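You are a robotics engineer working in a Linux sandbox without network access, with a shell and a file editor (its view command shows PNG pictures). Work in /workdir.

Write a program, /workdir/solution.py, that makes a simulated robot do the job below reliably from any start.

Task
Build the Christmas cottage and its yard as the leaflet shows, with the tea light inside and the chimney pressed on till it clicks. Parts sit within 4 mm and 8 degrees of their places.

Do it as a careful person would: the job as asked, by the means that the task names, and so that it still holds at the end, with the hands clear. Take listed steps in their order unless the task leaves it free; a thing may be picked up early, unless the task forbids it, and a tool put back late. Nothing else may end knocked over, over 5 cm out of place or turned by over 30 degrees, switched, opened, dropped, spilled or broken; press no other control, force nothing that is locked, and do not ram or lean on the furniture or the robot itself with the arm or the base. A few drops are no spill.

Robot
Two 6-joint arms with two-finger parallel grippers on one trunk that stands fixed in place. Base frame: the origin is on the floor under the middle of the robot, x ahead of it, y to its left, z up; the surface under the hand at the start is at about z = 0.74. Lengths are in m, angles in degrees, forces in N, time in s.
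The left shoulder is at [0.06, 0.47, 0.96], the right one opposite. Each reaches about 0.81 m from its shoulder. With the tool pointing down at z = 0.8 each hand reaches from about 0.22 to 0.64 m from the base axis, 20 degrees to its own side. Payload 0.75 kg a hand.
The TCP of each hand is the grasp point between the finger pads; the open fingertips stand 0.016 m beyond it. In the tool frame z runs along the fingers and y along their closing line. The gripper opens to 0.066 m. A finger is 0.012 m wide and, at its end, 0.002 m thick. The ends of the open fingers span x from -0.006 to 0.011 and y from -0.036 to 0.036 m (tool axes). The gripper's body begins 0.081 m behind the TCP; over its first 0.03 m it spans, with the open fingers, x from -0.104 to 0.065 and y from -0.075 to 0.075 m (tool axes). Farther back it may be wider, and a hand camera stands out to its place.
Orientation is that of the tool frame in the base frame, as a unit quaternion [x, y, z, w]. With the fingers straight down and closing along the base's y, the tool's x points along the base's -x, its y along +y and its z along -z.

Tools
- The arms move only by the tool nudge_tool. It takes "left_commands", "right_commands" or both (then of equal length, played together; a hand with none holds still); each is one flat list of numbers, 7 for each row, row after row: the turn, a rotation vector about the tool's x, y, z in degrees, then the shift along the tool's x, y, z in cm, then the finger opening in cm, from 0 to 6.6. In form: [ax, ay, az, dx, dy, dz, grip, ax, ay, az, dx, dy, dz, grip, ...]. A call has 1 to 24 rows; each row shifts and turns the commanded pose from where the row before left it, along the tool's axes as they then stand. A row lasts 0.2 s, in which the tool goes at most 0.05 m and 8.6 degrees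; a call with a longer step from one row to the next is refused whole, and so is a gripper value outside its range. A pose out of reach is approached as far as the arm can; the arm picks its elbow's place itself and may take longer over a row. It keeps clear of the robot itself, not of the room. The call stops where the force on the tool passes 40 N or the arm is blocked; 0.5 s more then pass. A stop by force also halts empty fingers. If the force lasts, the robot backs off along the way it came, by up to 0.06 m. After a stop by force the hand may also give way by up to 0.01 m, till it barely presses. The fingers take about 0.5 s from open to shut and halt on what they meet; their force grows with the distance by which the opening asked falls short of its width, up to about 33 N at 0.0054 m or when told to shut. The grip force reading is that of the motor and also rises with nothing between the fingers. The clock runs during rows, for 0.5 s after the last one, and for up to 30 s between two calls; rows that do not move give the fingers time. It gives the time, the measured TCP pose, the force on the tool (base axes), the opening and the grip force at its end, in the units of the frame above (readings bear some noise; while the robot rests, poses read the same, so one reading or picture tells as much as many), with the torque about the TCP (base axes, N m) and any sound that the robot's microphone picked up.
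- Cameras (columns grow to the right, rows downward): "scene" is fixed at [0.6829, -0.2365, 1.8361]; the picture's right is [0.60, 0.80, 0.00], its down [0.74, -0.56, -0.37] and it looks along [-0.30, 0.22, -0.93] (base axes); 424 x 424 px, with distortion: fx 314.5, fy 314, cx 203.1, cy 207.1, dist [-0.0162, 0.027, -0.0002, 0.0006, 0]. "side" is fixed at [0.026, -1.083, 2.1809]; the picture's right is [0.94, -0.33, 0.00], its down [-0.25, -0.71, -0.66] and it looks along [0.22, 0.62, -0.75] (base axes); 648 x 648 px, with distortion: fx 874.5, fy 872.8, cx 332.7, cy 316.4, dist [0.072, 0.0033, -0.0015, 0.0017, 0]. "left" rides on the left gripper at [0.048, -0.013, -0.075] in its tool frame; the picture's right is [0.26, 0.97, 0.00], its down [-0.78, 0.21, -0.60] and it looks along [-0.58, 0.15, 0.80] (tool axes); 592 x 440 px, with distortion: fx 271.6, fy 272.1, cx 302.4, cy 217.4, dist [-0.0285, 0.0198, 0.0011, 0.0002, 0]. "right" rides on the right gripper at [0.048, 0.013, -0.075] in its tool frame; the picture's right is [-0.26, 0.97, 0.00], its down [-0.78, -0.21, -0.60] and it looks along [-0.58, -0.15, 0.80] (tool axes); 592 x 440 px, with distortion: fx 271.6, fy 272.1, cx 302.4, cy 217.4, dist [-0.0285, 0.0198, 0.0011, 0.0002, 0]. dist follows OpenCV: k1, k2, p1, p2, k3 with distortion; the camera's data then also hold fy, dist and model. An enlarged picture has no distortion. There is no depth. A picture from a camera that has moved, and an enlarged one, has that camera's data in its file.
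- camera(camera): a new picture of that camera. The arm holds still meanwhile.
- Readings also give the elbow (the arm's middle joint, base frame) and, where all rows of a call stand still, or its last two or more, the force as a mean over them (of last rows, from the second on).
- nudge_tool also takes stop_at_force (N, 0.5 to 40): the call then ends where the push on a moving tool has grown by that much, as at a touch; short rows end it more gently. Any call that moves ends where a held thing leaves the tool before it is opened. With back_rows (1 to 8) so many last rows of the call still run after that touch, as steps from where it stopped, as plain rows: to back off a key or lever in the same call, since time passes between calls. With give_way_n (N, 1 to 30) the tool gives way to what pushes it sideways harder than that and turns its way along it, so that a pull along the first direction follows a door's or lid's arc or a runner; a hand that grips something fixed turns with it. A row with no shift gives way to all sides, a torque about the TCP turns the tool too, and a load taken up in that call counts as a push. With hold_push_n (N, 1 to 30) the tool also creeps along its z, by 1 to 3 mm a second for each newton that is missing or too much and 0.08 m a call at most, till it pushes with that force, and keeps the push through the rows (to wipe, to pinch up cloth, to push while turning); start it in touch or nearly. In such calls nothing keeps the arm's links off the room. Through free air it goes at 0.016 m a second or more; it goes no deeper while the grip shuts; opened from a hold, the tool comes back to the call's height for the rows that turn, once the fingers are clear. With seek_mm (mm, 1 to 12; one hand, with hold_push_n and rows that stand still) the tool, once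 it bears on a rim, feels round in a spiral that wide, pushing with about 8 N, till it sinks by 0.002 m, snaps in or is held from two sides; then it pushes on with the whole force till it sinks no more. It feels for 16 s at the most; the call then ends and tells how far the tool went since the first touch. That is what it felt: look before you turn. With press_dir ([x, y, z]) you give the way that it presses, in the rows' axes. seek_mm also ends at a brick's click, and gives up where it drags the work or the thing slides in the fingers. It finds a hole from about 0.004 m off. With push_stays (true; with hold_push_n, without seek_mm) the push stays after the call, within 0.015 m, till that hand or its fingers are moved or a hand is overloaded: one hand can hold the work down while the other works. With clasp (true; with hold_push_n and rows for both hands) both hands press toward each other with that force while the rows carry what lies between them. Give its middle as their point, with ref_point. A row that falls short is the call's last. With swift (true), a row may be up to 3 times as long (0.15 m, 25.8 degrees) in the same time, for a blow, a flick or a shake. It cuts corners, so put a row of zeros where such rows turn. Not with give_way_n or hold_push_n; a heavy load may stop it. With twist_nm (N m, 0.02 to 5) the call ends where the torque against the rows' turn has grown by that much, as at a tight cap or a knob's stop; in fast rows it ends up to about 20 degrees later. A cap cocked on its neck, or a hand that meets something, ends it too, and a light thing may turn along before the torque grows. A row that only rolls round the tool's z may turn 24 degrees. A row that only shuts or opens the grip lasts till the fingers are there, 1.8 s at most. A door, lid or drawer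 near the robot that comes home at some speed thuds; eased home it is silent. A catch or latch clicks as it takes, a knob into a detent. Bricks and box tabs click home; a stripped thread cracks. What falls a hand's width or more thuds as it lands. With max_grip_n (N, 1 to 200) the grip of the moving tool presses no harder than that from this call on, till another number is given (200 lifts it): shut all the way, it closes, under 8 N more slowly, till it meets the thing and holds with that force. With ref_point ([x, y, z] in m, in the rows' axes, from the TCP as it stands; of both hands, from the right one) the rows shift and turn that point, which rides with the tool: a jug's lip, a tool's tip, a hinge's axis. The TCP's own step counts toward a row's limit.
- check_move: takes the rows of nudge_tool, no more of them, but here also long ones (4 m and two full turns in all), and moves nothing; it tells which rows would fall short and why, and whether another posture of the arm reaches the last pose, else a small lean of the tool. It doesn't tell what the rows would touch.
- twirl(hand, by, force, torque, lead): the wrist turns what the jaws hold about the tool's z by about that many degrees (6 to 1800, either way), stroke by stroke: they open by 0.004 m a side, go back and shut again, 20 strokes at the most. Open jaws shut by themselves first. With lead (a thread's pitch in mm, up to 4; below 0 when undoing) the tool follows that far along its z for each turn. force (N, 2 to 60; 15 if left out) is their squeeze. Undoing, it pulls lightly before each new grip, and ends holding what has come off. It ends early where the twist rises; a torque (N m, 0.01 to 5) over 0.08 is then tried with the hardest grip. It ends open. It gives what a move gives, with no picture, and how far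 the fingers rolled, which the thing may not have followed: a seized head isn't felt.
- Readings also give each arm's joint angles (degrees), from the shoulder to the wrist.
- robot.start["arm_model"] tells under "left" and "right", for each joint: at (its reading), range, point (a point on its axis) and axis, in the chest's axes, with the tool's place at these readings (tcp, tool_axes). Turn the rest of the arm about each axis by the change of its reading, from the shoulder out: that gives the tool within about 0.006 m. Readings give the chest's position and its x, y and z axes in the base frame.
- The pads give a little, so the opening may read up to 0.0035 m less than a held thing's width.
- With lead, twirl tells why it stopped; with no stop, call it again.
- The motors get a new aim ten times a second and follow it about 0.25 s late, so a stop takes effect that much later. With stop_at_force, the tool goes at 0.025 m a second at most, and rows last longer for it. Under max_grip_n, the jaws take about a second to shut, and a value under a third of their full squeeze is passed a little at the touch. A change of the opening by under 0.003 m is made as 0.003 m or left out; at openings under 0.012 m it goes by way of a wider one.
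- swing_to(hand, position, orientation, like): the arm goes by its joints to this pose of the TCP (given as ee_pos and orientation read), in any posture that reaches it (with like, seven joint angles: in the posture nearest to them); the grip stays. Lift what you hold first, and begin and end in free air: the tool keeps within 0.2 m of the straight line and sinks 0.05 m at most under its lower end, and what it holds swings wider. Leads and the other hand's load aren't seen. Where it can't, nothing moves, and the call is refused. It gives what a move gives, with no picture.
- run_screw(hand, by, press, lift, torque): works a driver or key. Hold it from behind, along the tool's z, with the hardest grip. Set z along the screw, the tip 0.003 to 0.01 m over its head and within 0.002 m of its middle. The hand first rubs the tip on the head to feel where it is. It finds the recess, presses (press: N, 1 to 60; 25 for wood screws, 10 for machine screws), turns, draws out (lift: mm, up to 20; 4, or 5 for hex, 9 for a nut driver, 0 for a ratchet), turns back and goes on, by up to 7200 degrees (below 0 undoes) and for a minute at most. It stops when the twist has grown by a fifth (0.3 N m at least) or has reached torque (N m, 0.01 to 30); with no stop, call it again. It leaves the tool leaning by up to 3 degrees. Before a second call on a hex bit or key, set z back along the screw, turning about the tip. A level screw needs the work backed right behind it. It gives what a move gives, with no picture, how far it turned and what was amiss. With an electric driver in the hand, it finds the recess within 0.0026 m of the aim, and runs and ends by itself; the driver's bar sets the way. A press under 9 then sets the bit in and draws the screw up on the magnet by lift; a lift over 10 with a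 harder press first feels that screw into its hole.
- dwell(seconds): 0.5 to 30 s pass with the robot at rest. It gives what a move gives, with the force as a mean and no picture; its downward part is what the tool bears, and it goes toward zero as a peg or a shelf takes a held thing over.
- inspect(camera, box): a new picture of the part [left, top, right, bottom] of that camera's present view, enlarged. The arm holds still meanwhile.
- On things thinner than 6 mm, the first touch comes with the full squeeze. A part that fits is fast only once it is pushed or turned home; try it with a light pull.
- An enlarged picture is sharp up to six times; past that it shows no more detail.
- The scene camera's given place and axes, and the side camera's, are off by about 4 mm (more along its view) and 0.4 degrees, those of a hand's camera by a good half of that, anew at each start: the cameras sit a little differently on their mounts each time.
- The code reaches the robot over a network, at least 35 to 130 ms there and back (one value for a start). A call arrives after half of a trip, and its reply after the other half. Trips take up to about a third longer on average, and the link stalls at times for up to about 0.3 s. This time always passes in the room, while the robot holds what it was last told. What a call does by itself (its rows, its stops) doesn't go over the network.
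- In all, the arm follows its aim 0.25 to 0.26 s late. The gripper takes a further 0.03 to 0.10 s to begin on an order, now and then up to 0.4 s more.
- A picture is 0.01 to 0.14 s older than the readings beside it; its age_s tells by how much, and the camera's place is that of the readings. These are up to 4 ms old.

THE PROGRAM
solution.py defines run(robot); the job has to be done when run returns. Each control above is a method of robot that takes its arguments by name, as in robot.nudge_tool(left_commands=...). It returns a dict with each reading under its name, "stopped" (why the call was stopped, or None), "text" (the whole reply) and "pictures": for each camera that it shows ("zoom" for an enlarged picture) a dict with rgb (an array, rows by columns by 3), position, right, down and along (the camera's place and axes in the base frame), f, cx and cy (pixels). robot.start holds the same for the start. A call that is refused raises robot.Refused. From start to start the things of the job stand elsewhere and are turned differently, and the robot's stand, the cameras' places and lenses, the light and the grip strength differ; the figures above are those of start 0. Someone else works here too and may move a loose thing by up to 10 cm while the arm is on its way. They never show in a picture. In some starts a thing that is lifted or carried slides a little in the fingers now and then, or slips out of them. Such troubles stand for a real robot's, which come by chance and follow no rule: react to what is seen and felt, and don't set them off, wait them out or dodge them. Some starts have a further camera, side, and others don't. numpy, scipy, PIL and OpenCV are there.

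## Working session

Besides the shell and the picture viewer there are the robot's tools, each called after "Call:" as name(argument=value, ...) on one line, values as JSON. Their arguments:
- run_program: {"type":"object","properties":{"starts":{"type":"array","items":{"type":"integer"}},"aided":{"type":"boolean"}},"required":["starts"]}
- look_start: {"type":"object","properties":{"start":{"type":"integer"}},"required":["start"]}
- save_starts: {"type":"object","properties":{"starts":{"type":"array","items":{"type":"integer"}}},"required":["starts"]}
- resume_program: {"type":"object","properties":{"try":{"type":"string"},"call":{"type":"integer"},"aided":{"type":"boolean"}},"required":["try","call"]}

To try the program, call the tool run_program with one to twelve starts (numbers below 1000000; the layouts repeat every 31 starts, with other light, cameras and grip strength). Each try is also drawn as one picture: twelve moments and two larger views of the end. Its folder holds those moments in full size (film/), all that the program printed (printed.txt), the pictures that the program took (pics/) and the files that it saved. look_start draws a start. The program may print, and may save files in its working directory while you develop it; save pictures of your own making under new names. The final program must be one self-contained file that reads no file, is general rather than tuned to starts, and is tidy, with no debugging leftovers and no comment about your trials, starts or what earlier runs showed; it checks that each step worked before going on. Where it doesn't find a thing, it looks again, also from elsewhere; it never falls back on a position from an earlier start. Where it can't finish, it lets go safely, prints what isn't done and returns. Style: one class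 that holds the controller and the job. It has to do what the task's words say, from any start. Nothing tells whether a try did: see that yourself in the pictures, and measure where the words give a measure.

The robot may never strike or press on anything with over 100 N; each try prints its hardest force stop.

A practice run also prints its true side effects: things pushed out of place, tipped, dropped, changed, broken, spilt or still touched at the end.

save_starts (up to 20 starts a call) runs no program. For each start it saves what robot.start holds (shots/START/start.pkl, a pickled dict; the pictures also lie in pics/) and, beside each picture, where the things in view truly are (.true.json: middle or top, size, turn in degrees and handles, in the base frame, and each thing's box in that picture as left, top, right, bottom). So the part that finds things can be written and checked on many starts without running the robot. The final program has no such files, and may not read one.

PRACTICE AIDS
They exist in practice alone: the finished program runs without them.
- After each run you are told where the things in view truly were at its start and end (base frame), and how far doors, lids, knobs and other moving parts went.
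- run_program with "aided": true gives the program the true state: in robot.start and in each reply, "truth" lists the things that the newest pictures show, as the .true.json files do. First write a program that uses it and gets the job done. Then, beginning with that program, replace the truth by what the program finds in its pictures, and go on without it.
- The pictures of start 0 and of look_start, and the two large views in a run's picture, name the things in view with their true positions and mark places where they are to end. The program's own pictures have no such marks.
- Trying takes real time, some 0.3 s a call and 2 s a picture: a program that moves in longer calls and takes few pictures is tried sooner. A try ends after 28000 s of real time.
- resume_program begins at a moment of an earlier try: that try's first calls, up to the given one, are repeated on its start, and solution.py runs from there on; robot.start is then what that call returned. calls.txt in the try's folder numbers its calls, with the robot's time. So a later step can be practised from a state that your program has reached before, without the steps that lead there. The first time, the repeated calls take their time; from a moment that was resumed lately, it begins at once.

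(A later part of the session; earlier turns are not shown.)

```bash
cd /workdir; cat src/f_find.py
```

```text
    # ------------------------------------------------------------ finding the kit

    def family(self, item):
        """The item and all that stands on it."""
        return [item] + [member for other in self.things.values() if other.parent is item for member in self.family(other)]

    def supports(self):
        """The table and the boards."""
        return self.fixed[:1] + [self.things[name] for name in BOARDS]

    def relocate(self, item, frame, spread, parent=None):
        """Notes that the item, with all that stands on it, is somewhere else."""
        members, change = self.family(item), frame @ inverse(item.pose)
        self.put(item, frame, spread, parent)
        for member in members[1:]:
            self.put(member, change @ member.pose, SEATED, member.parent)

    def measure_table(self, shot):
        """Finds the table's edges, and so the wall to its left and the laden side table to its right."""
        proof = evidence(shot.views[0], [thing("backdrop", flat(550, 0, 520))])
        row, column, plain = cells(proof, TABLE_GRID)
        cost = proof.cost[row, column]
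        green = plain & (cost[..., MATERIAL["table"]] < np.minimum(cost[..., MATERIAL["hand"]], 1.4))
        green = ndimage.binary_opening(green, iterations=3)
        (right, top), (left, _) = np.percentile(TABLE_GRID[green][:, 1:] / MM, [0.5, 99.5], axis=0)
        near = np.percentile(TABLE_GRID[0, green.argmax(1)[green.any(1)], 0], 20) / MM
        self.fixed = [fixture(box("table", (near, 1200), (right, left), (top - 30, top))),
                      fixture(box("snow", (0, 1200), (left + 18, left + 100), (top - 30, top + 600), False)), BENCH,
                      fixture(box("hand", (near - 100, 1200), (right - 600, right - 20), (top - 30, top), False)),
                      fixture(box("hand", (near - 100, 1200), (right - 600, right - 130), (top, top + 120), False))]

    def measure_leaflet(self, shots):
        """Rules out the space in which the leaflet stands: the largest patch of the table that is hidden in all shots."""
        seen, bare = np.zeros((2,) + TABLE_GRID.shape[:2], bool)
        for shot in shots:
            proof = evidence(self.aimed(shot).views[0], self.others())
            row, column, plain = cells(proof, TABLE_GRID)
            seen |= plain
            bare |= plain & (proof.cost[row, column, MATERIAL["table"]] < 1.2)
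        inside = (outside(self.fixed[0].shape.solids[0], TABLE_GRID - 0.02 * Z + 0.05 * Y) < 0) & (TABLE_GRID[..., 1] > -0.2)
        hidden = seen & inside & ~ndimage.binary_opening(bare, iterations=2) & (TABLE_GRID[..., 0] < 0.9)
        labels, count = ndimage.label(ndimage.binary_opening(hidden, np.ones((9, 9))))
        if count:
            patch = TABLE_GRID[labels == 1 + np.bincount(labels.ravel())[1:].argmax()] / MM
            foot = patch[patch[:, 0] < patch[:, 0].min() + 120]
            foot = foot[ConvexHull(foot[:, :2]).vertices]
            self.fixed.append(fixture(solid("hand", [point + [x, y, z] for point in foot for y in (-55, 55)
                                                     for x, z in ((-8, 0), (80, 320), (300, 320), (300, 0))], False)))

    def options(self, item, shots, near=None, wrong=()):
        """Where the shots' colours suggest that a thing is: near a point, or anywhere on the table but at the wrong places."""
        members, table = self.family(item), self.fixed[0].shape.solids[0]
        others = self.others(*members) + [fixture(box("hand", *(place[:, None] / MM + [-22, 22]), False)) for place in wrong]
        proofs = [evidence(view, others) for shot in shots for view in self.aimed(shot).views[1:] or shot.views]
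        region = np.c_[table.low[:2], np.minimum(table.high[:2], [0.62 if item.kind in BOARDS else 0.82, 1])]
        if near is not None:
            region = np.clip(near[:2], region[:, 0], region[:, 1])[:, None] + [-0.05, 0.05]
        supports, least = (self.fixed[:1], -0.2) if item.kind in BOARDS else (self.supports(), -0.4 if near is None else -1)
        scale, distinct = np.array([1, 1, 2, 0.04, 0.04, 0.04]), []
        for option in likely_poses(proofs, members, supports, region, stances(item.kind), least):
            borne = outside(table, carry(option.pose, item.shape.middle) * [1, 1, 0] + [0, 0.01, TABLE_TOP - 0.015]) < 0
            if borne and option.share > 0.1 and all(norm(difference(item.kind, option.pose, other.pose) * scale) > 0.015 for other in distinct):
                distinct.append(option)
        return [option for option in distinct if near is None or not mistaken(proofs, item.shape, option.pose)]

    def find_board(self, item, shots):
        """Finds the base, the rack or the board; the edges of it and of what stands on it tell which way round it is."""
        def fitted(frame, chosen):
            self.relocate(item, frame, ROUGHLY)
            fits = [self.fit(shot, self.family(item)) for shot in chosen]
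            return Record(pose=twisted(frame, fits[0].change[:6] * [1, 1, 0, 0, 0, 1]),
                          share=sum(fit.found.sum() for fit in fits) / (sum(fit.seen.sum() for fit in fits) + 30))

        before, frames = item.pose, [option.pose for option in self.options(item, shots)[:12]] + [item.pose]
        rough = sorted((fitted(frame, shots[:1]) for frame in frames + [frames[0] @ flat(0, 0, 0, yaw) for yaw in range(15, 360, 15)]),
                       key=lambda fit: -fit.share)
        best = max((fitted(frame, shots) for fit in rough[:2] for frame in ways_round(fit.pose, 4)), key=lambda fit: fit.share)
        item.sure = best.share > 0.6
        self.relocate(item, best.pose if item.sure else before, ROUGHLY)
        if item.sure:
            self.observe(shots[0], self.family(item))
            self.observe_all(shots[1:])

    def overview(self, *corners):
        """The scene camera's picture, enlarged round these points of the table, or else over each half of it."""
        shot = self.shoot("scene")
        for points in [corners] if corners else [[(x, y * side, 0.76) for x in (0.26, 0.76) for y in (-0.1, 0.6)] for side in (1, -1)]:
            self.enlarge(shot, np.array(points))
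        return shot

    def outlook(self, index):
        """Pictures of the whole table from the scene camera and from both hands, which look from elsewhere each time."""
        for arm in self.arms.values():
            x, y, distance, elevation, azimuth = OUTLOOKS[index % len(OUTLOOKS)]
            side = SIDE[arm.hand]
            tool = eye_pose(arm, np.array([x, y * side, 0.75]), distance, elevation, -azimuth * side)
            if arm.synced:
                self.travel(arm, tool)
            else:
                self.swing(arm, tool)
        return [self.overview(), *map(self.shoot, SIDE)]

    def spot(self, item, shots, wrong=()):
        """Notes where a loose part most likely is, leaving out the places where it was looked for in vain."""
        options = [option for option in self.options(item, shots, None, wrong) if not self.taken(item, option.pose)]
        self.relocate(item, options[0].pose if options else NOWHERE, spread_of(5, 10))
        return bool(options)

    def survey(self):
        """Finds the table, the boards with their stock, and roughly the loose parts."""
        for arm in self.arms.values():
            self.calibrate(arm)
        for name in BOARDS + LOOSE:
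            item = self.add(name, name, NOWHERE, SEATED)
            for member, kind, place in STOCK.get(name, ()):
                self.add(member, kind, NOWHERE @ flat(*place), SEATED, item)
        first = self.overview()
        for index in range(len(OUTLOOKS)):
            shots = self.outlook(index)
            if not self.fixed:
                self.measure_table(shots[0])
            for name in BOARDS:
                if not self.things[name].sure:
                    self.find_board(self.things[name], shots)
            if all(self.things[name].sure for name in BOARDS):
                break
        else:
            raise Trouble("the base, the rack or the board can't be found")
        self.observe_all(shots)
        self.measure_table(self.aimed(shots[0]))
        shots += [first] + self.outlook(index + 1)
        self.observe_all(shots[-3:])
        self.measure_leaflet(shots)
        for name in LOOSE:
            self.spot(self.things[name], shots)

    def pinpoint(self, item):
        """Looks closely from two sides at where a part is thought to be, and finds just how it lies there."""
        target, shots, axis = middle_of(item), [], None
        box_around = target + lattice(*[(step * (item.shape.radius + 0.02), 1) for step in np.eye(3)]) * [1, 1, 0.6]
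        for _ in range(2):
            arm = self.watch_from([view for arm in self.arms.values() if not arm.load
                                   for view in self.viewpoints(arm, [item], target, 0.14 + item.shape.radius, axis, elevation=45)])
            if arm:
                shots.append(self.shoot(arm.hand))
                self.observe_all(shots[-1:])
                axis = np.cross(Z, target - self.enlarge(shots[-1], box_around).views[0].pose[:3, 3])
        shots.append(self.overview(*box_around))
        views, best = [shot.views[-1] for shot in shots], Record(merit=0.9, pose=None)
        options = self.options(item, shots, target)[:5]
        if "tree" not in item.kind:                           # the other parts can be told by their edges alone
            options.append(Record(pose=item.pose, share=0.35, score=options[0].score if options else 1))
        for option in options:
            upright = option.pose[2, 2] > 0.9999
            spread = spread_of((4, 4, 1), (0.7, 0.7, 5)) if upright else spread_of((4, 4, 2), 8)
            fit = align(views, self.others(item), [moved(item, option.pose)], spread, np.zeros(6), (16, 10, 6, 4))
            share = fit.found[0] / (fit.seen[0] + 10)
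            merit = share + option.share * option.score / options[0].score
            self.note("%.2f/%.2f/%.2f" % (option.share, option.score * 1e3, share))
            if merit > best.merit and share > 0.4 and not self.taken(item, twisted(option.pose, fit.change)):
                best = Record(merit=merit, pose=twisted(option.pose, fit.change))
        item.sure = best.pose is not None
        if item.sure:
            self.relocate(item, best.pose, spread_of(2, 3))
            if item.kind == "post":
                self.find_grooves(item, views)
        return shots

    def find_grooves(self, item, views):
        """Turns a post's pose till its grooves lie where the views show dark stripes."""
        frames, depths = ways_round(item.pose, 4), np.zeros(4)
        stripes = np.array([[(9, y, z) for z in range(6, 62, 4)] for y in (-5.5, 0, 5.5)]) * MM
        for index, view in product(range(4), views):
            eye, points = view.pose[:3, 3], carry(frames[index], stripes)
            rays = (points - eye).reshape(-1, 3)
            bare = (cast(self.others(item) + view.hands, eye, unit(rays))[0] > norm(rays)).reshape(3, -1).all(0)
            left, middle, right = np.log(colours_at(view.rgb, project(view, points)).sum(2) + 1)
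            facing = max(-unit(rays[0]) @ frames[index][:3, 0], 0)
            depths[index] += facing ** 2 * np.clip(np.minimum(left, right) - middle - 0.13, -0.13, 0.13) @ bare
        self.note("grooves %s" % depths)
        item.pose = frames[np.argmax(depths + np.roll(depths, -1))]

    def locate(self, item):
        """Finds a part unless its pose is known: first where it was, then all over the table."""
        wrong = []
        for index in range(len(OUTLOOKS) + 2):
            if not item.sure and item.pose[2, 3] > 0:
                wrong.append(middle_of(item))
                self.pinpoint(item)
            if item.sure:
                return
            shots = self.outlook(index)
            self.observe_all(shots)
            self.spot(item, shots, wrong[1:])
        raise Trouble(f"the {item.name} can't be found")

    def look(self, arms, focus, close=None):
        """Corrects the estimate by these hands' pictures, enlarged round some points if they are given.

        A thing of the focus that doesn't show well where it is expected is looked for around there. Gives those not found.
        """
        shots = [self.shoot(arm.hand) if close is None else self.enlarge(self.shoot(arm.hand), close) for arm in arms]
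        shares = self.observe_all(shots)
        for item in focus:
            if self.seek(shots, item):
                shares.update(self.observe_all(shots, self.family(item)))
        return [item.name for item in focus if shares.get(item.name, 1) < 0.5]

    def seek(self, shots, item):
        """Tries the ways in which a thing may have slid, and takes one that fits the shots clearly better, if any."""
        members, (pivot, twists) = self.family(item), self.leeway(item)
        others = self.others(*members)

        def fitted(twist):
            change = twisted(pivot, twist) @ inverse(pivot)
            first, *borne = (moved(member, change @ member.pose) for member in members)
            root = 2.5 * lever((first.pose - pivot)[:3, 3]) @ twists
            fit = align([self.aimed(shot).views[0 if item.kind in BOARDS else -1] for shot in shots], others + borne, [first],
                        root @ root.T + spread_of(0.4, 0.2), np.zeros(6), (12, 7, 4, 2.5) if twist.any() else (4, 2.5))
            return Record(pose=twisted(first.pose, fit.change), found=fit.found[0], share=(fit.found[0] + 15) / (fit.seen[0] + 20))

        if fitted(np.zeros(6)).share > (0.86 if item.holder else 0.74):
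            return False
        for shot in shots:
            if len(shot.views) == 1 and item.kind not in BOARDS:
                self.enlarge(shot, skin_of(item))
        present = fitted(np.zeros(6))
        fits = [fitted(size * twist) for twist in twists.T for size in (-16, -12, -8, -4, 4, 8, 12, 16)
                if abs(size) * norm(twist * np.repeat([1, 2 * item.shape.radius], 3)) > 2.5 * MM]
        best = max([present] + [fit for fit in fits if fit.found >= present.found and not self.buried(item, fit.pose)],
                   key=lambda fit: fit.share - norm((fit.pose - item.pose)[:3, 3]) / 0.5)
        self.note("%.2f>%.2f" % (present.share, best.share))
        if best.share < max(present.share + 0.12 / len(shots), 0.55):
            return False
        change = twisted(item.pose, difference(item.kind, item.pose, best.pose)) @ inverse(item.pose)
        for member in members:
            member.pose = change @ member.pose
        if item.holder:
            item.hold = inverse(item.holder.tool) @ item.pose
        self.unsettle(item, 2)
        return True

    def buried(self, item, frame):
        """Whether more of a thing than its pegs would be in the ground, were it there."""
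        points = carry(frame, item.shape.skin[item.shape.skin[:, 2] >= 0])
        return np.any(points[:, 2] < ground(self.supports(), points) - 3 * MM)

    def taken(self, item, frame):
        """Whether much of a thing would be inside another one whose pose is known, were it there."""
        points = carry(frame, item.shape.patches[:, :3])
        return any(np.mean(np.min([outside(body, carry(inverse(other.pose), points)) for body in other.shape.solids], 0) < 2 * MM) > 0.5
                   for other in self.things.values() if other.sure and other is not item and other.kind not in BOARDS)

    def leeway(self, item):
        """A pivot, and as columns the twists about it by which a thing may slide a little, in the fingers or where it stands."""
        if not item.holder:
            lengthwise = 2 if item.kind == "roof" else 0.7
            spread = spread_of((1, 1, 0), (0, 0, 0.4)) if item.kind in BOARDS else spread_of((lengthwise, 0.7, 0.7), 1)
            return pose(None, item.pose[:3, 3]), both(item.pose[:3, :3]) @ np.sqrt(spread)
        tool = item.holder.tool
        level = unit(np.cross(tool[:3, 1], Z))
        axes = linalg.block_diag(np.c_[level, tool[:3, 1], np.cross(level, tool[:3, 1])], tool[:3, :3])
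        return pose(None, carry(tool, PADS)), axes @ np.sqrt(spread_of((1, 0.2, 1), (max(abs(item.grip.lean) / 16, 0.5), 1.5, 0.5)))

    def unsettle(self, item, size):
        """Allows for a thing's having slid by about that many millimetres."""
        pivot, twists = self.leeway(item)
        axes = item.holder.tool[:3, :3] if item.holder else np.eye(3)
        root = size * both(axes.T) @ lever((item.pose - pivot)[:3, 3]) @ twists
        self.loosen(item, root @ root.T)

    def doubt(self):
        """Allows for the boards' having been nudged, and for the arms' being less well known than was thought."""
        for name in BOARDS:
            self.unsettle(self.things[name], 3)
        for arm in self.arms.values():
            self.spread[arm.slot, arm.slot] += ARM_DOUBT
```

```bash
cd /workdir; cat dev/lr; dev/lr 042 9 205 262 | cut -c1-220; cat dev/exp18.py
```

```text
#!/bin/bash
# usage: lr RUN START FROM TO [WIDTH]: log lines of these calls
grep -v "reply None .'head[^']*'.$" /workdir/runs/$(printf %03d $((10#$1)))_start$2/log.txt | awk -v a=$3 -v b=$4 '{n=substr($1,2)+0} n>=a && n<=b' | cut -c1-${5:-170}
[205 386s]   see#60 r sur 0.6 base:134/138(0.7) boar:51/51(0.3) post3:26/26(0.9) 
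[205 386s]   see#61 l sur 1.0 base:127/131(0.3) boar:30/30(0.6) post3:54/54(0.1) 
[210 388s]   see#62 r sur 1.7 base:336/367(0.3) boar:51/51(0.6) post3:111/111(0.6) 
[210 388s]   see#63 l sur 1.3 base:177/178(0.3) boar:33/33(0.1) post3:107/117(0.1) 
[212 392s] hover [-0.84 -0.55 19.11 -0.03 -0.07 -0.03]
[213 394s] touch [-0.2   0.09 11.13  0.29  0.06  0.11]
[214 395s] press [-0.28  0.33  8.82  0.16  0.4   0.22] 4
[215 396s] lower -2.00 [ 0.27 -0.14  0.33  0.05  0.29  0.08]
[217 396s]   see#64 r sur 0.6 base:127/130(0.3) boar:51/51(0.1) post3:19/19(0.3) 
[217 396s]   see#65 l sur 0.9 base:82/83(0.4) boar:19/19(0.2) post3:37/45(0.1) 
[219 396s]   seek#66 post 3 0.84>0.86
[219 396s] lowered [0.18 0.07 0.2  0.15 0.44 0.16]
[225 402s]   see#67 r sur 1.9 base:314/338(0.3) boar:51/51(0.2) post3:124/131(1.9) 
[225 402s]   see#68 l sur 2.1 base:334/345(0.2) boar:25/25(0.3) post3:196/210(1.7) 
[225 402s] RESULT post 3 [ 0.02  0.07  0.11  0.23 -0.17  1.74]
[225 402s] ===== post 4 583s real
[225 402s] PLAN post 4 0.1s start left 20/r0 0.06 end left 20/r0 0.17  = 0.2
[231 422s]   see#69 l sur 1.6 rack:147/149(0.6) post4:176/201(0.8) 
[237 429s] closed post 4 17.20 18.00 [ 0.6   0.    0.36 -0.    0.16  0.  ]
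[239 432s] PLAN post 4 0.0s start left 20/r0 0.00 end left 20/r0 0.17  = 0.2
[245 451s]   see#70 r sur 1.0 base:138/141(0.3) boar:48/48(1.0) rack:17/18(0.7) post4:42/42(0.9) 
[245 451s]   see#71 l sur 1.0 base:121/121(0.4) snow:7/15(0.8) post4:65/72(0.6) 
[250 453s]   see#72 r sur 2.6 base:393/454(0.7) boar:48/48(0.8) rack:44/52(1.1) post4:150/151(1.4) 
[250 453s]   see#73 l sur 1.4 base:317/331(0.1) post4:167/173(0.1) 
[252 457s] hover [-0.01 -1.05 20.48 -0.48 -0.36  0.17]
[253 460s] touch [-0.9  -2.33 15.4  -0.48 -0.07 -0.04]
[254 461s] press [-0.07  1.58  8.95  0.6  -0.16 -0.27] 4
[255 462s] lower -2.00 [-0.36  0.49 -0.01  0.37  0.06 -0.32]
[257 462s]   see#74 r sur 1.1 base:127/132(0.5) boar:48/48(0.1) rack:18/19(0.4) post4:29/30(0.6) 
[257 462s]   see#75 l sur 1.0 base:162/182(0.3) post4:59/64(0.2) 
[257 462s] lowered [-0.22 -0.13 -0.    0.05 -0.12 -0.32]
import random
def dropping(b):
    rnd=random.Random(int(b.arms['left'].joints[0]*1e6)); names=[n for n,_,_ in STEPS]
    todo=set(rnd.sample(names[:4],1)+rnd.sample(names[5:9],2)+rnd.sample(names[16:],1)+rnd.sample([names[4]]+names[9:16],2))
    take=b.take
    def dropper(item,link,*a):
        take(item,link,*a)
        if item.name in todo and item.name==getattr(b,'current',''):
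            todo.discard(item.name); arm=item.holder; to=(b.things['base'].pose-arm.tool)[:3,3]*[1,1,0]
            with suppress(Trouble): b.travel(arm,shifted(arm.tool,to*rnd.uniform(.05,.55)+Z*rnd.uniform(.03,.07)))
            b.log('NOT held: DROP'); b.set_grip(arm,arm.opening+.012); b.set_grip(arm,0); b.set_grip(arm,0); b.set_grip(arm,0)
    b.take=dropper
    save=b.save
    def saver(n):
        del b.take,b.save; save(n); b.take,b.save=dropper,saver
    b.save=saver
CAP=2000
def body(b):
    dropping(b); b.survey(); b.save('survey')
    for _ in range(2):
        b.clear_way(); b.save('cleared'); b.persist(b.draw_base)
    b.save('drag')
    for name,parent,spot in [STEPS[i] for i in ORDER]:
        b.current=name; b.log('=====',name,'%.0fs real'%(time.time()-b.t0))
        try:
            b.persist(b.build,name,parent,spot); b.save(name)
        except Trouble as t:
            b.log('GAVE UP',name,t); b.save('fail'+name)
            for a in b.arms.values():
                if a.load: b.persist(b.lay_aside,a.load)
    if len(ORDER)==18: b.persist(b.review)
    b.finish()
ORDER=list(range(18))
```

```bash
cd /workdir; dev/lr 042 9 400 500 260 | grep -v "see#" | head -60; grep -n "" runs/042_start9/calls.txt | sed -n 440,470p | cut -c1-250
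```

```text
[400 727s] press [-0.47  1.82 61.15  0.7   0.05 -0.31] 4
[402 727s] level [-0.9   1.79 60.7   0.75  0.19 -0.2 ]
[403 729s] lower 48.70 [-0.89 -0.54 47.06 -0.04 -0.06 -0.22]
[404 730s] lower 35.06 [-1.15 -0.21 32.62 -0.12  0.01 -0.25]
[405 732s] lower 20.62 [-1.08 -0.19 18.26  0.12  0.12 -0.12]
[406 734s] lower 6.26 [-0.99 -0.22  5.86 -0.12  0.03 -0.15]
[407 735s] lower -2.00 [ 0.31 -0.83 -0.1  -0.12 -0.29 -0.14]
[409 735s] lowered [-0.01 -0.41 -0.06  0.13 -0.16 -0.17]
[415 739s] RESULT gable 1 [ 0.1  -0.54 -0.11  0.11 -0.01 -0.11]
[415 739s] ===== gable 2 908s real
[415 739s] PLAN gable 2 0.0s start left 20/r0 0.06 end left 20/r0 0.06  = 0.1
[425 758s] closed gable 2 3.00 4.00 [ 0.28 -0.    1.57  0.   -0.01  0.  ]
[428 763s] NOT held: DROP
[430 766s] TROUBLE the gable 2 slipped out of the fingers
[430 766s]   doubt
[440 784s] PIN#125 gable 2 True [444.11 389.24 774.29] tilt 90 0.32/2.38/0.38 0.29/2.03/0.23 0.26/1.91/0.52 0.28/1.81/0.87 0.19/1.36/0.48 0.35/2.38/0.08
[440 784s] PLAN gable 2 1.2s none
[440 784s] drag rack [452.18 356.81 757.9 ] [-38.04  14.77   0.  ]
[447 799s] TOW left 8.95 [ 0.39 -0.26 -0.88] [-102.53  107.65    0.09] [-2.34  1.48 -4.95  0.71  0.49 -0.31]
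[448 801s]   reply ['stopped in row 4 (left hand): the force on the tool passed its limit at 70 N (the readings are from after the stop); the commanded pose is now the measured one'] [2.1, 0.8, 1.8] [1.2, 0.9, -0.1]
[448 801s] stroke [-38.04  14.77   0.  ] [ 1.39  0.22 -0.49 -0.2  -2.18 -0.26]
[449 802s]   reply ['stopped in row 7 (left hand): the force on the tool passed its limit at 44 N (the readings are from after the stop); the commanded pose is now the measured one'] [-4.6, 2.2, 2.7] [0.1, 0.7, -0.3]
[449 802s] stroke [-38.04  14.77   0.  ] [-19.19  17.04  -0.04  -0.04  -4.92  -0.57]
[453 807s] PLAN gable 2 1.1s none
[453 807s] drag rack [434.87 376.51 757.91] [-20.72  -4.93  -0.  ]
[461 826s] TOW left 5.02 [ 0.6   0.12 -0.79] [-111.69  -25.49    0.04] [-2.78  2.38 -3.84 -0.11  1.17  0.53]
[462 827s]   reply ['stopped in row 3 (left hand): the force on the tool passed its limit at 48 N (the readings are from after the stop); the commanded pose is now the measured one'] [-0.2, -0.8, -0.5] [0.2, 0.3, 0.0]
[462 827s] stroke [-20.72  -4.93  -0.  ] [ 2.82 -1.28 -0.94 -0.99 -1.95  1.09]
[463 830s] stroke [-20.72  -4.93  -0.  ] [-29.06 -18.37  -0.33  -2.01  -4.34   0.63]
[467 834s] PLAN gable 2 1.2s none
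[467 834s] drag rack [401.12 357.47 757.94] [13.03 14.11 -0.  ]
[475 853s] TOW left 26.73 [-0.03 -0.47 -0.88] [-104.26  105.97    0.09] [-1.38  3.57 -5.23  1.06 -0.28 -0.98]
[476 854s]   reply ['stopped in row 3 (left hand): the force on the tool passed its limit at 84 N (the readings are from after the stop); the commanded pose is now the measured one'] [-1.4, -1.7, 0.6] [0.1, 0.1, -0.2]
[476 854s] stroke [13.03 14.11 -0.  ] [ 0.59  0.34  0.01 -0.2  -1.05  0.75]
[477 856s]   reply ['stopped in row 3 (left hand): the force on the tool passed its limit at 56 N (the readings are from after the stop); the commanded pose is now the measured one'] [1.5, 2.4, 7.6] [0.3, -0.6, 0.7]
[477 856s] stroke [13.03 14.11 -0.  ] [ 2.2   0.79 -0.39 -1.97  0.63 -0.99]
[481 860s] PLAN gable 2 1.3s none
[481 860s] drag rack [401.05 358.49 758.04] [13.1  13.09 -0.  ]
[487 868s] TOW left 28.01 [-0.03 -0.47 -0.88] [-104.34  105.9     0.1 ] [-1.7   3.86 -5.13  0.87  0.09 -1.09]
[488 869s]   reply ['stopped in row 3 (left hand): the force on the tool passed its limit at 49 N (the readings are from after the stop); the commanded pose is now the measured one'] [-0.5, -1.5, 7.6] [1.0, 0.4, 0.0]
[488 869s] stroke [13.1  13.09 -0.  ] [ 1.35  0.54 -0.05 -0.37 -0.63 -0.18]
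[489 870s]   reply ['stopped in row 3 (left hand): the force on the tool passed its limit at 53 N (the readings are from after the stop); the commanded pose is now the measured one'] [1.1, 1.4, 9.0] [0.0, -0.7, 0.1]
[489 870s] stroke [13.1  13.09 -0.  ] [ 2.37  0.42 -0.34 -1.74  0.25 -0.81]
[493 874s] PLAN gable 2 1.2s none
[493 874s] drag rack [400.35 360.   758.12] [13.8  11.58 -0.  ]
[493 874s] SCOOP left 2.75 [ 17.95   0.   103.04] [-0.52 -0.48 -0.71] [ 0. -0. -1.]
440:440 784.3 s inspect
441:441 792.4 s nudge_tool
442:442 794.2 s nudge_tool
443:443 794.2 s camera
444:444 795.8 s nudge_tool
445:445 796.9 s nudge_tool
446:446 798.2 s nudge_tool
447:447 799.4 s nudge_tool
448:448 800.6 s nudge_tool
449:449 802.5 s nudge_tool
450:450 803.6 s nudge_tool
451:451 805.1 s nudge_tool
452:452 807.3 s nudge_tool
453:453 807.4 s camera
454:454 814.4 s nudge_tool
455:455 819.8 s nudge_tool
456:456 821.0 s nudge_tool
457:457 821.0 s camera
458:458 822.5 s nudge_tool
459:459 823.7 s nudge_tool
460:460 824.9 s nudge_tool
461:461 826.2 s nudge_tool
462:462 827.4 s nudge_tool
463:463 829.6 s nudge_tool
464:464 830.7 s nudge_tool
465:465 832.5 s nudge_tool
466:466 834.3 s nudge_tool
467:467 834.3 s camera
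468:468 841.2 s nudge_tool
469:469 846.6 s nudge_tool
470:470 848.2 s nudge_tool
```

```bash
cd /workdir; for d in runs/03[5-9]_* runs/04[0-2]_*; do n=$(grep -c "passed its limit" $d/log.txt); t=$(grep -c " TOW " $d/log.txt); if [ "$n" != 0 ] || [ "$t" != 0 ]; then echo $d stops $n tows $t $(grep -o "limit at [0-9]* N" $d/log.txt | awk '{print $3}' | tr '\n' ' '); fi; done
```

```text
runs/035_start29 stops 0 tows 5
runs/035_start60 stops 0 tows 5
runs/035_start91 stops 0 tows 5
runs/036_start29 stops 0 tows 6
runs/036_start60 stops 0 tows 6
runs/036_start91 stops 0 tows 6
runs/037_start29 stops 0 tows 5
runs/037_start60 stops 0 tows 5
runs/037_start91 stops 0 tows 3
runs/038_start122 stops 1 tows 2 40
runs/042_start11 stops 1 tows 2 40
runs/042_start2 stops 0 tows 1
runs/042_start22 stops 1 tows 1 42
runs/042_start4 stops 1 tows 1 46
runs/042_start6 stops 1 tows 1 40
runs/042_start9 stops 19 tows 10 70 44 48 84 56 49 53 57 53 61 49 85 58 49 62 73 49 51 48
```

```bash
cd /workdir; dev/lr 042 9 493 640 200 | grep -v "see#" | cut -c1-200 | head -70; cat runs/042_start9/printed.txt | tail -5; ls runs/042_start9/ runs/042_start9/film
```

```text
[493 874s] PLAN gable 2 1.2s none
[493 874s] drag rack [400.35 360.   758.12] [13.8  11.58 -0.  ]
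[493 874s] SCOOP left 2.75 [ 17.95   0.   103.04] [-0.52 -0.48 -0.71] [ 0. -0. -1.]
[502 896s] closed gable 2 0.00 10.00 [ 0.48  0.    0.3   0.   -0.04 -0.  ]
[503 897s] TROUBLE the fingers missed the gable 2
[505 900s]   doubt
[516 923s] PIN#137 gable 2 True [384.65 378.2  774.13] tilt 89 0.49/6.50/0.75 0.40/5.76/0.69 0.45/5.44/0.67 0.44/5.21/0.64 0.39/4.86/0.36 0.35/6.50/0.74
[516 923s] PLAN gable 2 1.3s none
[516 923s] drag rack [399.98 355.03 758.1 ] [14.17 16.55 -0.  ]
[523 940s] TOW left 25.74 [-0.02 -0.47 -0.88] [-104.88  105.36    0.1 ] [-2.1   3.47 -4.05  1.46 -0.43 -1.39]
[524 941s]   reply ['stopped in row 3 (left hand): the force on the tool passed its limit at 57 N (the readings are from after the stop); the commanded pose is now the measured one'] [0.6, -3.4, 1.5] 
[524 941s] stroke [14.17 16.55 -0.  ] [ 0.74  0.15 -0.94 -0.76 -0.55 -0.46]
[525 942s]   reply ['stopped in row 4 (left hand): the force on the tool passed its limit at 53 N (the readings are from after the stop); the commanded pose is now the measured one'] [5.8, 5.1, 5.7] [
[525 942s] stroke [14.17 16.55 -0.  ] [ 6.73  3.51 -1.63 -1.74  0.14 -0.61]
[529 946s] PLAN gable 2 1.3s none
[529 946s] drag rack [402.37 357.17 758.16] [11.77 14.41 -0.  ]
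[535 954s] TOW left 24.89 [-0.03 -0.47 -0.88] [-104.38  105.86    0.11] [-1.93  2.77 -4.71  0.97 -0.07 -1.08]
[536 955s]   reply ['stopped in row 3 (left hand): the force on the tool passed its limit at 61 N (the readings are from after the stop); the commanded pose is now the measured one'] [2.7, -0.2, 3.6] 
[536 955s] stroke [11.77 14.41 -0.  ] [ 0.31  0.86 -0.57 -0.44 -0.57 -0.37]
[537 956s]   reply ['stopped in row 4 (left hand): the force on the tool passed its limit at 49 N (the readings are from after the stop); the commanded pose is now the measured one'] [0.4, -0.3, 4.3] 
[537 956s] stroke [11.77 14.41 -0.  ] [ 1.6   1.23 -0.61 -1.48  0.28 -0.9 ]
[541 960s] PLAN gable 2 1.2s none
[541 960s] drag rack [402.5  357.23 758.17] [11.65 14.35 -0.  ]
[547 968s] TOW left 24.81 [-0.03 -0.47 -0.88] [-104.42  105.82    0.1 ] [-1.83  3.75 -5.16  1.18  0.03 -1.18]
[548 970s]   reply ['stopped in row 3 (left hand): the force on the tool passed its limit at 85 N (the readings are from after the stop); the commanded pose is now the measured one'] [-0.8, -3.3, 0.0]
[548 970s] stroke [11.65 14.35 -0.  ] [ 1.12  0.08 -0.01 -0.2  -0.44  0.69]
[549 971s]   reply ['stopped in row 4 (left hand): the force on the tool passed its limit at 58 N (the readings are from after the stop); the commanded pose is now the measured one'] [-1.0, 0.0, 14.6]
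[549 971s] stroke [11.65 14.35 -0.  ] [ 3.47  1.68 -0.33 -1.55  0.73 -0.66]
[553 975s] PLAN gable 2 1.2s none
[553 975s] drag rack [402.37 358.24 758.17] [11.77 13.34 -0.  ]
[559 983s] TOW left 25.98 [-0.03 -0.47 -0.88] [-104.14  106.09    0.1 ] [-0.81  3.43 -5.36  0.9  -0.15 -0.99]
[560 984s]   reply ['stopped in row 3 (left hand): the force on the tool passed its limit at 49 N (the readings are from after the stop); the commanded pose is now the measured one'] [-2.0, -0.9, 16.4
[560 984s] stroke [11.77 13.34 -0.  ] [ 1.    0.33  0.19 -0.19 -0.48 -0.13]
[561 985s]   reply ['stopped in row 3 (left hand): the force on the tool passed its limit at 62 N (the readings are from after the stop); the commanded pose is now the measured one'] [1.5, -0.3, 14.2]
[561 985s] stroke [11.77 13.34 -0.  ] [ 1.96  0.95 -0.12 -1.54  0.6   0.12]
[565 989s] PLAN gable 2 1.2s none
[565 989s] drag rack [401.9  359.09 758.17] [12.25 12.49 -0.  ]
[571 997s] TOW left 27.67 [-0.03 -0.47 -0.88] [-104.31  105.92    0.1 ] [-2.18  2.97 -4.72  1.08 -0.05 -1.22]
[572 998s]   reply ['stopped in row 3 (left hand): the force on the tool passed its limit at 73 N (the readings are from after the stop); the commanded pose is now the measured one'] [-1.5, -2.7, 1.1]
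[572 998s] stroke [12.25 12.49 -0.  ] [ 0.72  0.6  -0.47 -0.01 -0.64  0.58]
[573 999s]   reply ['stopped in row 4 (left hand): the force on the tool passed its limit at 49 N (the readings are from after the stop); the commanded pose is now the measured one'] [0.2, 0.5, 5.4] [
[573 999s] stroke [12.25 12.49 -0.  ] [ 2.34  1.39 -0.67 -1.72  0.66 -1.07]
[577 1003s] PLAN gable 2 1.2s none
[577 1003s] drag rack [401.56 360.05 758.18] [12.59 11.53 -0.  ]
[577 1003s] SCOOP left 3.05 [-13.12   0.   106.82] [-0.45 -0.53 -0.72] [-0.01 -0.01  1.  ]
[582 1019s]   doubt
[582 1019s]   seek#149 gable 2 0.21>0.51
[582 1019s] TROUBLE the gable 2 is not where it was expected
[584 1024s]   doubt
[595 1048s] PIN#152 gable 2 True [389.34 381.01 774.59] tilt 82 0.71/10.76/0.76 0.65/9.27/0.76 0.62/8.87/0.78 0.60/8.36/0.78 0.55/8.16/0.76 0.35/10.76/0.76
[595 1048s] PLAN gable 2 1.4s none
[595 1048s] drag rack [402.33 359.66 758.16] [11.82 11.92 -0.  ]
[603 1074s] TOW left 27.78 [-0.03 -0.47 -0.88] [-104.05  106.18    0.13] [-2.01  3.87 -4.38  1.46 -0.08 -1.28]
[604 1075s]   reply ['stopped in row 3 (left hand): the force on the tool passed its limit at 51 N (the readings are from after the stop); the commanded pose is now the measured one'] [2.1, 0.0, 8.3] 
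[604 1075s] stroke [11.82 11.92 -0.  ] [ 1.05  0.24 -0.77 -0.41 -0.37 -0.16]
[605 1076s]   reply ['stopped in row 4 (left hand): the force on the tool passed its limit at 48 N (the readings are from after the stop); the commanded pose is now the measured one'] [0.0, 0.3, 5.9] 
[605 1076s] stroke [11.82 11.92 -0.  ] [ 1.31  0.69 -0.92 -1.36  0.74 -1.25]
[609 1080s] PLAN gable 2 1.2s none
[609 1080s] drag rack [400.44 361.01 758.2 ] [13.71 10.57 -0.  ]
[609 1080s] SCOOP left 5.05 [39.2   0.   26.05] [ 0.46  0.08 -0.88] [ 0.22 -0.15  0.97]
[620 1106s] closed gable 2 15.50 10.00 [-1.38  0.   -0.42 -0.   -0.13 -0.  ]
[625 1111s] PLAN gable 2 1.2s start left -93/r-1 0.00 end right 29/r0 0.13 meet 29/r0 0.0 = 8.3
[638 1135s] closed gable 2 3.00 4.00 [-0.56 -0.    0.24 -0.   -0.09  0.  ]
runs/042_start9/:
calls.txt
cp_chimney_1068.pkl
cp_cleared_67.pkl
cp_cleared_92.pkl
cp_drag_80.pkl
cp_drag_92.pkl
cp_end_1531.pkl
cp_faildoorwall_963.pkl
cp_fence1_1452.pkl
cp_fence2_1513.pkl
cp_finish_1526.pkl
cp_gable1_415.pkl
cp_gable2_676.pkl
cp_greentree_1124.pkl
cp_lamp_1384.pkl
cp_pin_288.pkl
cp_pin_947.pkl
cp_pinktree_1228.pkl
cp_post1_128.pkl
cp_post2_165.pkl
cp_post3_225.pkl
cp_post4_263.pkl
cp_redtree_1263.pkl
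cp_roof_1009.pkl
cp_snowman_1301.pkl
cp_survey_19.pkl
cp_tealight_371.pkl
cp_trouble_1139.pkl
cp_trouble_1465.pkl
cp_trouble_178.pkl
cp_trouble_279.pkl
cp_trouble_430.pkl
cp_trouble_503.pkl
cp_trouble_582.pkl
cp_trouble_830.pkl
cp_trouble_938.pkl
cp_trouble_963.pkl
cp_windowwall_925.pkl
film
film.png
log.txt
pics
printed.txt
see
solution.py

runs/042_start9/film:
00_0s.png
01_110s.png
02_164s.png
03_337s.png
04_612s.png
05_826s.png
06_1049s.png
07_1293s.png
08_1586s.png
09_2022s.png
10_2247s.png
11_2557s.png
```

```bash
cd /workdir; for d in runs/037_start29 runs/037_start60 runs/037_start91 runs/038_start122 runs/042_start11 runs/042_start2 runs/042_start22 runs/042_start4 runs/042_start6; do echo == $d; grep -E " drag | TOW |stroke|passed its" $d/log.txt | sed 's/(the readings.*one.\]//; s/the force on the tool passed its//' | cut -c1-150 | grep -A4 -B1 TOW; done | head -90
```

```text
== runs/037_start29
[19 31s] drag base [592.18  17.25 760.1 ] [-125.56   22.75    0.  ]
[26 73s] TOW left 5.85 [ 0.26 -0.03 -0.97] [-89.1   18.88   0.04] [-0.12 -0.11 -2.14 -0.11  0.04  0.16]
[27 76s] stroke [-62.78  11.37   0.  ] [-62.85  10.31 -12.32  -0.27  -0.28  -0.13]
[39 92s] drag base [579.1   21.31 760.02] [-112.33   18.69    0.  ]
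[46 111s] TOW left 5.16 [ 0.26 -0.03 -0.97] [-89.13  18.75   0.05] [-0.42 -1.14 -2.02 -0.44  0.03  0.5 ]
[47 113s] stroke [-56.16   9.34   0.  ] [-54.88   8.26 -13.33  -0.2   -0.5    0.35]
[59 127s] drag base [571.19  23.2  760.  ] [-104.45   16.8     0.  ]
[66 145s] TOW left 5.04 [ 0.26 -0.03 -0.97] [-89.13  18.77   0.05] [-1.51 -0.09 -2.05 -0.2   0.39  0.42]
[67 148s] stroke [-52.22   8.4    0.  ] [-46.85   6.25  -0.6   -0.88  -1.29   0.17]
[68 149s] stroke [-52.22   8.4    0.  ] [-56.64   9.46 -12.29  -0.16  -0.16   0.12]
[72 153s] drag base [545.52  29.27 759.99] [-78.85  10.73   0.  ]
[78 161s] TOW left 5.04 [ 0.26 -0.03 -0.97] [-89.11  18.83   0.04] [-0.93 -0.23 -1.9  -0.18  0.24  0.3 ]
[79 163s] stroke [-39.43   5.37   0.  ] [-36.79   1.94  -2.78  -0.76  -0.92   0.05]
[80 164s] stroke [-39.43   5.37   0.  ] [-43.81   7.97 -13.78  -0.12  -0.01  -0.24]
[92 178s] drag base [538.41  30.7  760.  ] [-71.8   9.3   0. ]
[99 196s] TOW left 5.05 [ 0.26 -0.03 -0.97] [-89.1   18.88   0.05] [-0.42 -0.83 -1.86 -0.26  0.34  0.62]
[100 198s] stroke [-35.9    4.65   0.  ] [-25.57   4.43  -0.5   -0.61  -1.48   0.55]
[101 200s] stroke [-35.9    4.65   0.  ] [-34.4    2.96  -0.61  -0.96  -1.27   0.61]
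== runs/037_start60
[19 31s] drag base [592.67  17.5  760.06] [-125.53   22.5     0.  ]
[25 72s] TOW left 5.03 [ 0.5  -0.06 -0.87] [-89.2   18.45   0.04] [-0.88  0.3  -2.82 -0.46  0.44  0.44]
[26 74s] stroke [-62.77  11.25   0.  ] [-61.28  10.44 -11.77  -0.26  -0.28  -0.15]
[38 90s] drag base [583.29  20.24 760.01] [-116.19   19.76    0.  ]
[45 108s] TOW left 5.03 [ 0.5  -0.07 -0.87] [-89.19  18.48   0.04] [-1.87  0.19 -3.4  -0.52  0.95  0.79]
[46 111s] stroke [-58.09   9.88   0.  ] [-57.51  10.36 -12.31   0.15  -0.02   0.19]
[58 124s] drag base [572.19  23.54 760.01] [-105.15   16.46    0.  ]
[65 141s] TOW left 5.03 [ 0.5  -0.07 -0.87] [-89.18  18.52   0.04] [-0.11  0.24 -2.41 -0.86  0.57  0.86]
[66 144s] stroke [-52.57   8.23   0.  ] [-51.51   8.51 -11.68  -0.14  -0.14  -0.11]
[70 148s] drag base [559.2   26.9  759.96] [-91.85  13.1    0.  ]
[76 156s] TOW left 5.03 [ 0.5  -0.06 -0.87] [-89.23  18.27   0.05] [-0.69  0.25 -2.5  -0.26  0.66  0.71]
[77 158s] stroke [-45.92   6.55   0.  ] [-42.86   3.27  -5.63  -0.43  -0.56  -0.42]
[78 159s] stroke [-45.92   6.55   0.  ] [-47.57   9.2  -12.51   0.16   0.     0.08]
[82 162s] drag base [546.4   30.05 759.98] [-79.06   9.95   0.  ]
[88 170s] TOW left 5.05 [ 0.5  -0.06 -0.87] [-89.23  18.28   0.05] [ 0.06 -0.82 -1.83 -0.82  0.38  0.64]
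[89 172s] stroke [-39.53   4.97   0.  ] [-36.73   0.64  -1.01  -0.95  -1.02  -0.3 ]
[90 174s] stroke [-39.53   4.97   0.  ] [-42.52   7.89 -11.37  -0.4   -0.21  -0.07]
== runs/037_start91
[19 32s] drag base [591.21  18.25 760.1 ] [-123.95   21.75    0.  ]
[25 72s] TOW left 5.03 [ 0.61 -0.08 -0.79] [-89.22  18.35   0.03] [-1.12  0.45 -3.99 -1.28  1.59  1.58]
[26 75s] stroke [-61.97  10.88   0.  ] [-50.35   7.54   0.39  -1.54  -1.8    0.22]
[27 77s] stroke [-61.97  10.88   0.  ] [-60.52   9.97   0.69  -1.51  -1.7    0.11]
[31 81s] drag base [530.77  24.36 759.87] [-68.72  15.64   0.  ]
[37 88s] TOW left 5.08 [ 0.61 -0.11 -0.79] [-88.25  22.54   0.03] [-1.14  1.13 -3.34 -0.79  1.21  1.27]
[38 90s] stroke [-34.36   7.82   0.  ] [-24.87   3.04  -0.29  -1.74  -1.61   0.25]
[39 92s] stroke [-34.36   7.82   0.  ] [-34.67   7.05   0.11  -1.68  -1.45   0.02]
[43 96s] drag base [497.06  34.61 759.82] [-31.39   5.39   0.  ]
[49 103s] TOW left 5.03 [ 0.61 -0.09 -0.79] [-88.94  19.66   0.04] [-1.08 -0.05 -3.3  -1.39  1.24  1.67]
[50 105s] stroke [-31.39   5.39   0.  ] [-19.26   0.26  -0.08  -2.19  -1.73   0.57]
[51 107s] stroke [-31.39   5.39   0.  ] [-33.89   2.94   0.03  -2.17  -1.59   0.08]
== runs/038_start122
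[110 210s] drag base [595.5   18.3  760.01] [-133.96   21.7     0.  ]
[116 222s] TOW left 5.03 [ 0.61 -0.08 -0.79] [-89.19  18.45   0.02] [-1.04  0.58 -3.24 -1.29  1.26  1.43]
[117 225s] stroke [-66.98  10.85   0.  ] [-53.61   9.45   0.02  -1.48  -1.85   0.34]
[118 227s] stroke [-66.98  10.85   0.  ] [-74.22   8.67   0.17  -1.78  -1.69   0.1 ]
[122 232s] drag base [523.51  34.66 760.01] [-56.17   5.34   0.  ]
[129 244s]   reply ['stopped in row 1 (left hand):  limit at 40 N  [-4.3, 2.8, 0.0] [0.9, 0.5, -0.6]
--
[397 644s] drag rack [614.23 363.92 757.98] [-39.15  11.49  -0.  ]
[405 664s] TOW left 8.26 [ 0.54 -0.3  -0.79] [-111.29   98.56    0.1 ] [-2.46 -0.94 -4.36  0.67  0.58 -1.12]
[406 666s] stroke [-39.15  11.49  -0.  ] [-24.42   7.69  -1.57  -0.33  -3.1   -0.22]
[407 668s] stroke [-39.15  11.49  -0.  ] [-41.8   12.83  -1.35  -0.4   -2.87  -0.12]
== runs/042_start11
[747 1265s] drag rack [531.44 426.66 757.95] [-39.36  10.78   0.  ]
[754 1283s] TOW left 7.31 [ 0.54 -0.29 -0.79] [-113.07   96.52    0.1 ] [-3.05 -0.84 -3.85  0.4   0.53 -0.63]
[755 1285s] stroke [-39.36  10.78   0.  ] [-23.53  12.62  -1.81   0.41  -3.54   0.08]
[756 1287s] stroke [-39.36  10.78   0.  ] [-42.07  14.58  -1.82   0.42  -3.41   0.84]
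[760 1291s] drag rack [489.31 446.85 758.06] [ 2.78 -9.42 -0.  ]
[768 1311s] TOW left 13.27 [-0.06  0.61 -0.79] [-100.23 -107.97   -0.01] [-1.78 -1.98 -5.01 -0.87  0.31  1.04]
[769 1312s]   reply ['stopped in row 3 (left hand):  limit at 40 N  [3.6, -4.4, 1.5] [-0.3, 0.4, -0.6]
[769 1312s] stroke [ 2.78 -9.42 -0.  ] [ 3.51 -2.7  -0.08  0.38 -0.46  0.36]
[770 1313s] stroke [ 2.78 -9.42 -0.  ] [ 10.59 -12.29  -0.3    0.07  -1.37   0.42]
== runs/042_start2
[621 1047s] drag rack [480.41 353.92 757.82] [-38.5   13.52   0.  ]
[628 1067s] TOW left 7.87 [ 0.42 -0.45 -0.79] [-108.58   38.29    0.08] [-3.51  0.41 -3.61  0.47  0.68 -0.82]
[629 1069s] stroke [-38.5   13.52   0.  ] [-17.98  11.61  -1.74  -1.1   -4.35   0.1 ]
[631 1073s] stroke [-38.5   13.52   0.  ] [-25.08  18.51  -3.88 -52.13  52.31  94.87]
== runs/042_start22
[413 731s] drag rack [498.24 352.67 757.79] [-39.05  11.85   0.  ]
[420 747s] TOW left 9.02 [ 0.59  0.16 -0.79] [-110.13   33.57    0.07] [-2.7   2.33 -4.01 -0.1   0.71  0.94]
[421 749s]   reply ['stopped in row 4 (left hand):  limit at 42 N  [-3.2, 0.5, 4.0] [0.3, -0.6, -0.2]
[421 749s] stroke [-39.05  11.85   0.  ] [ 1.42 -0.44 -0.87 -0.11 -2.84 -0.03]
[423 755s] stroke [-39.05  11.85   0.  ] [ -37.78   12.69    4.81   91.82   26.4  -123.49]
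== runs/042_start4
[228 416s] drag rack [472.09 321.42 757.93] [-39.86   8.74   0.  ]
[236 441s] TOW left 11.59 [ 0.35 -0.51 -0.79] [-112.43   24.8     0.05] [-2.49  0.05 -4.18  0.61  0.16 -0.65]
[237 442s]   reply ['stopped in row 4 (left hand):  limit at 46 N  [-2.6, 0.3, 2.4] [-0.5, 2.3, 1.2]
[237 442s] stroke [-39.86   8.74   0.  ] [ 0.89  0.35 -0.65 -1.1  -2.06 -0.3 ]
[239 448s] stroke [-39.86   8.74   0.  ] [-29.76  -3.8   10.6  -44.75  67.   105.  ]
== runs/042_start6
```

```bash
cd /workdir; grep -n "def holes_of" -A8 src/*.py; grep -n '"rack"' src/b_shapes.py; grep -n "RACK" src/b_shapes.py
```

```text
src/b_shapes.py:240:def holes_of(item):
src/b_shapes.py-241-    """Where a thing's holes are, from its origin."""
src/b_shapes.py-242-    return np.array([item.pose[:3, :3] @ body.middle for body in item.shape.solids if body.material == MATERIAL["hole"]])
src/b_shapes.py-243-
src/b_shapes.py-244-
src/b_shapes.py-245-def gap(first, second, limit):
src/b_shapes.py-246-    """About how far apart two groups of things are, up to a limit."""
src/b_shapes.py-247-    middles, radii = np.reshape([middle_of(other) for other in second], (-1, 3)), [other.shape.radius for other in second]
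src/b_shapes.py-248-    for one in first:
171:    "rack": shape(*plate("board", SQUARE, 18), *[socket(x, -110) for x in (-100, -34, 32, 98)],
```

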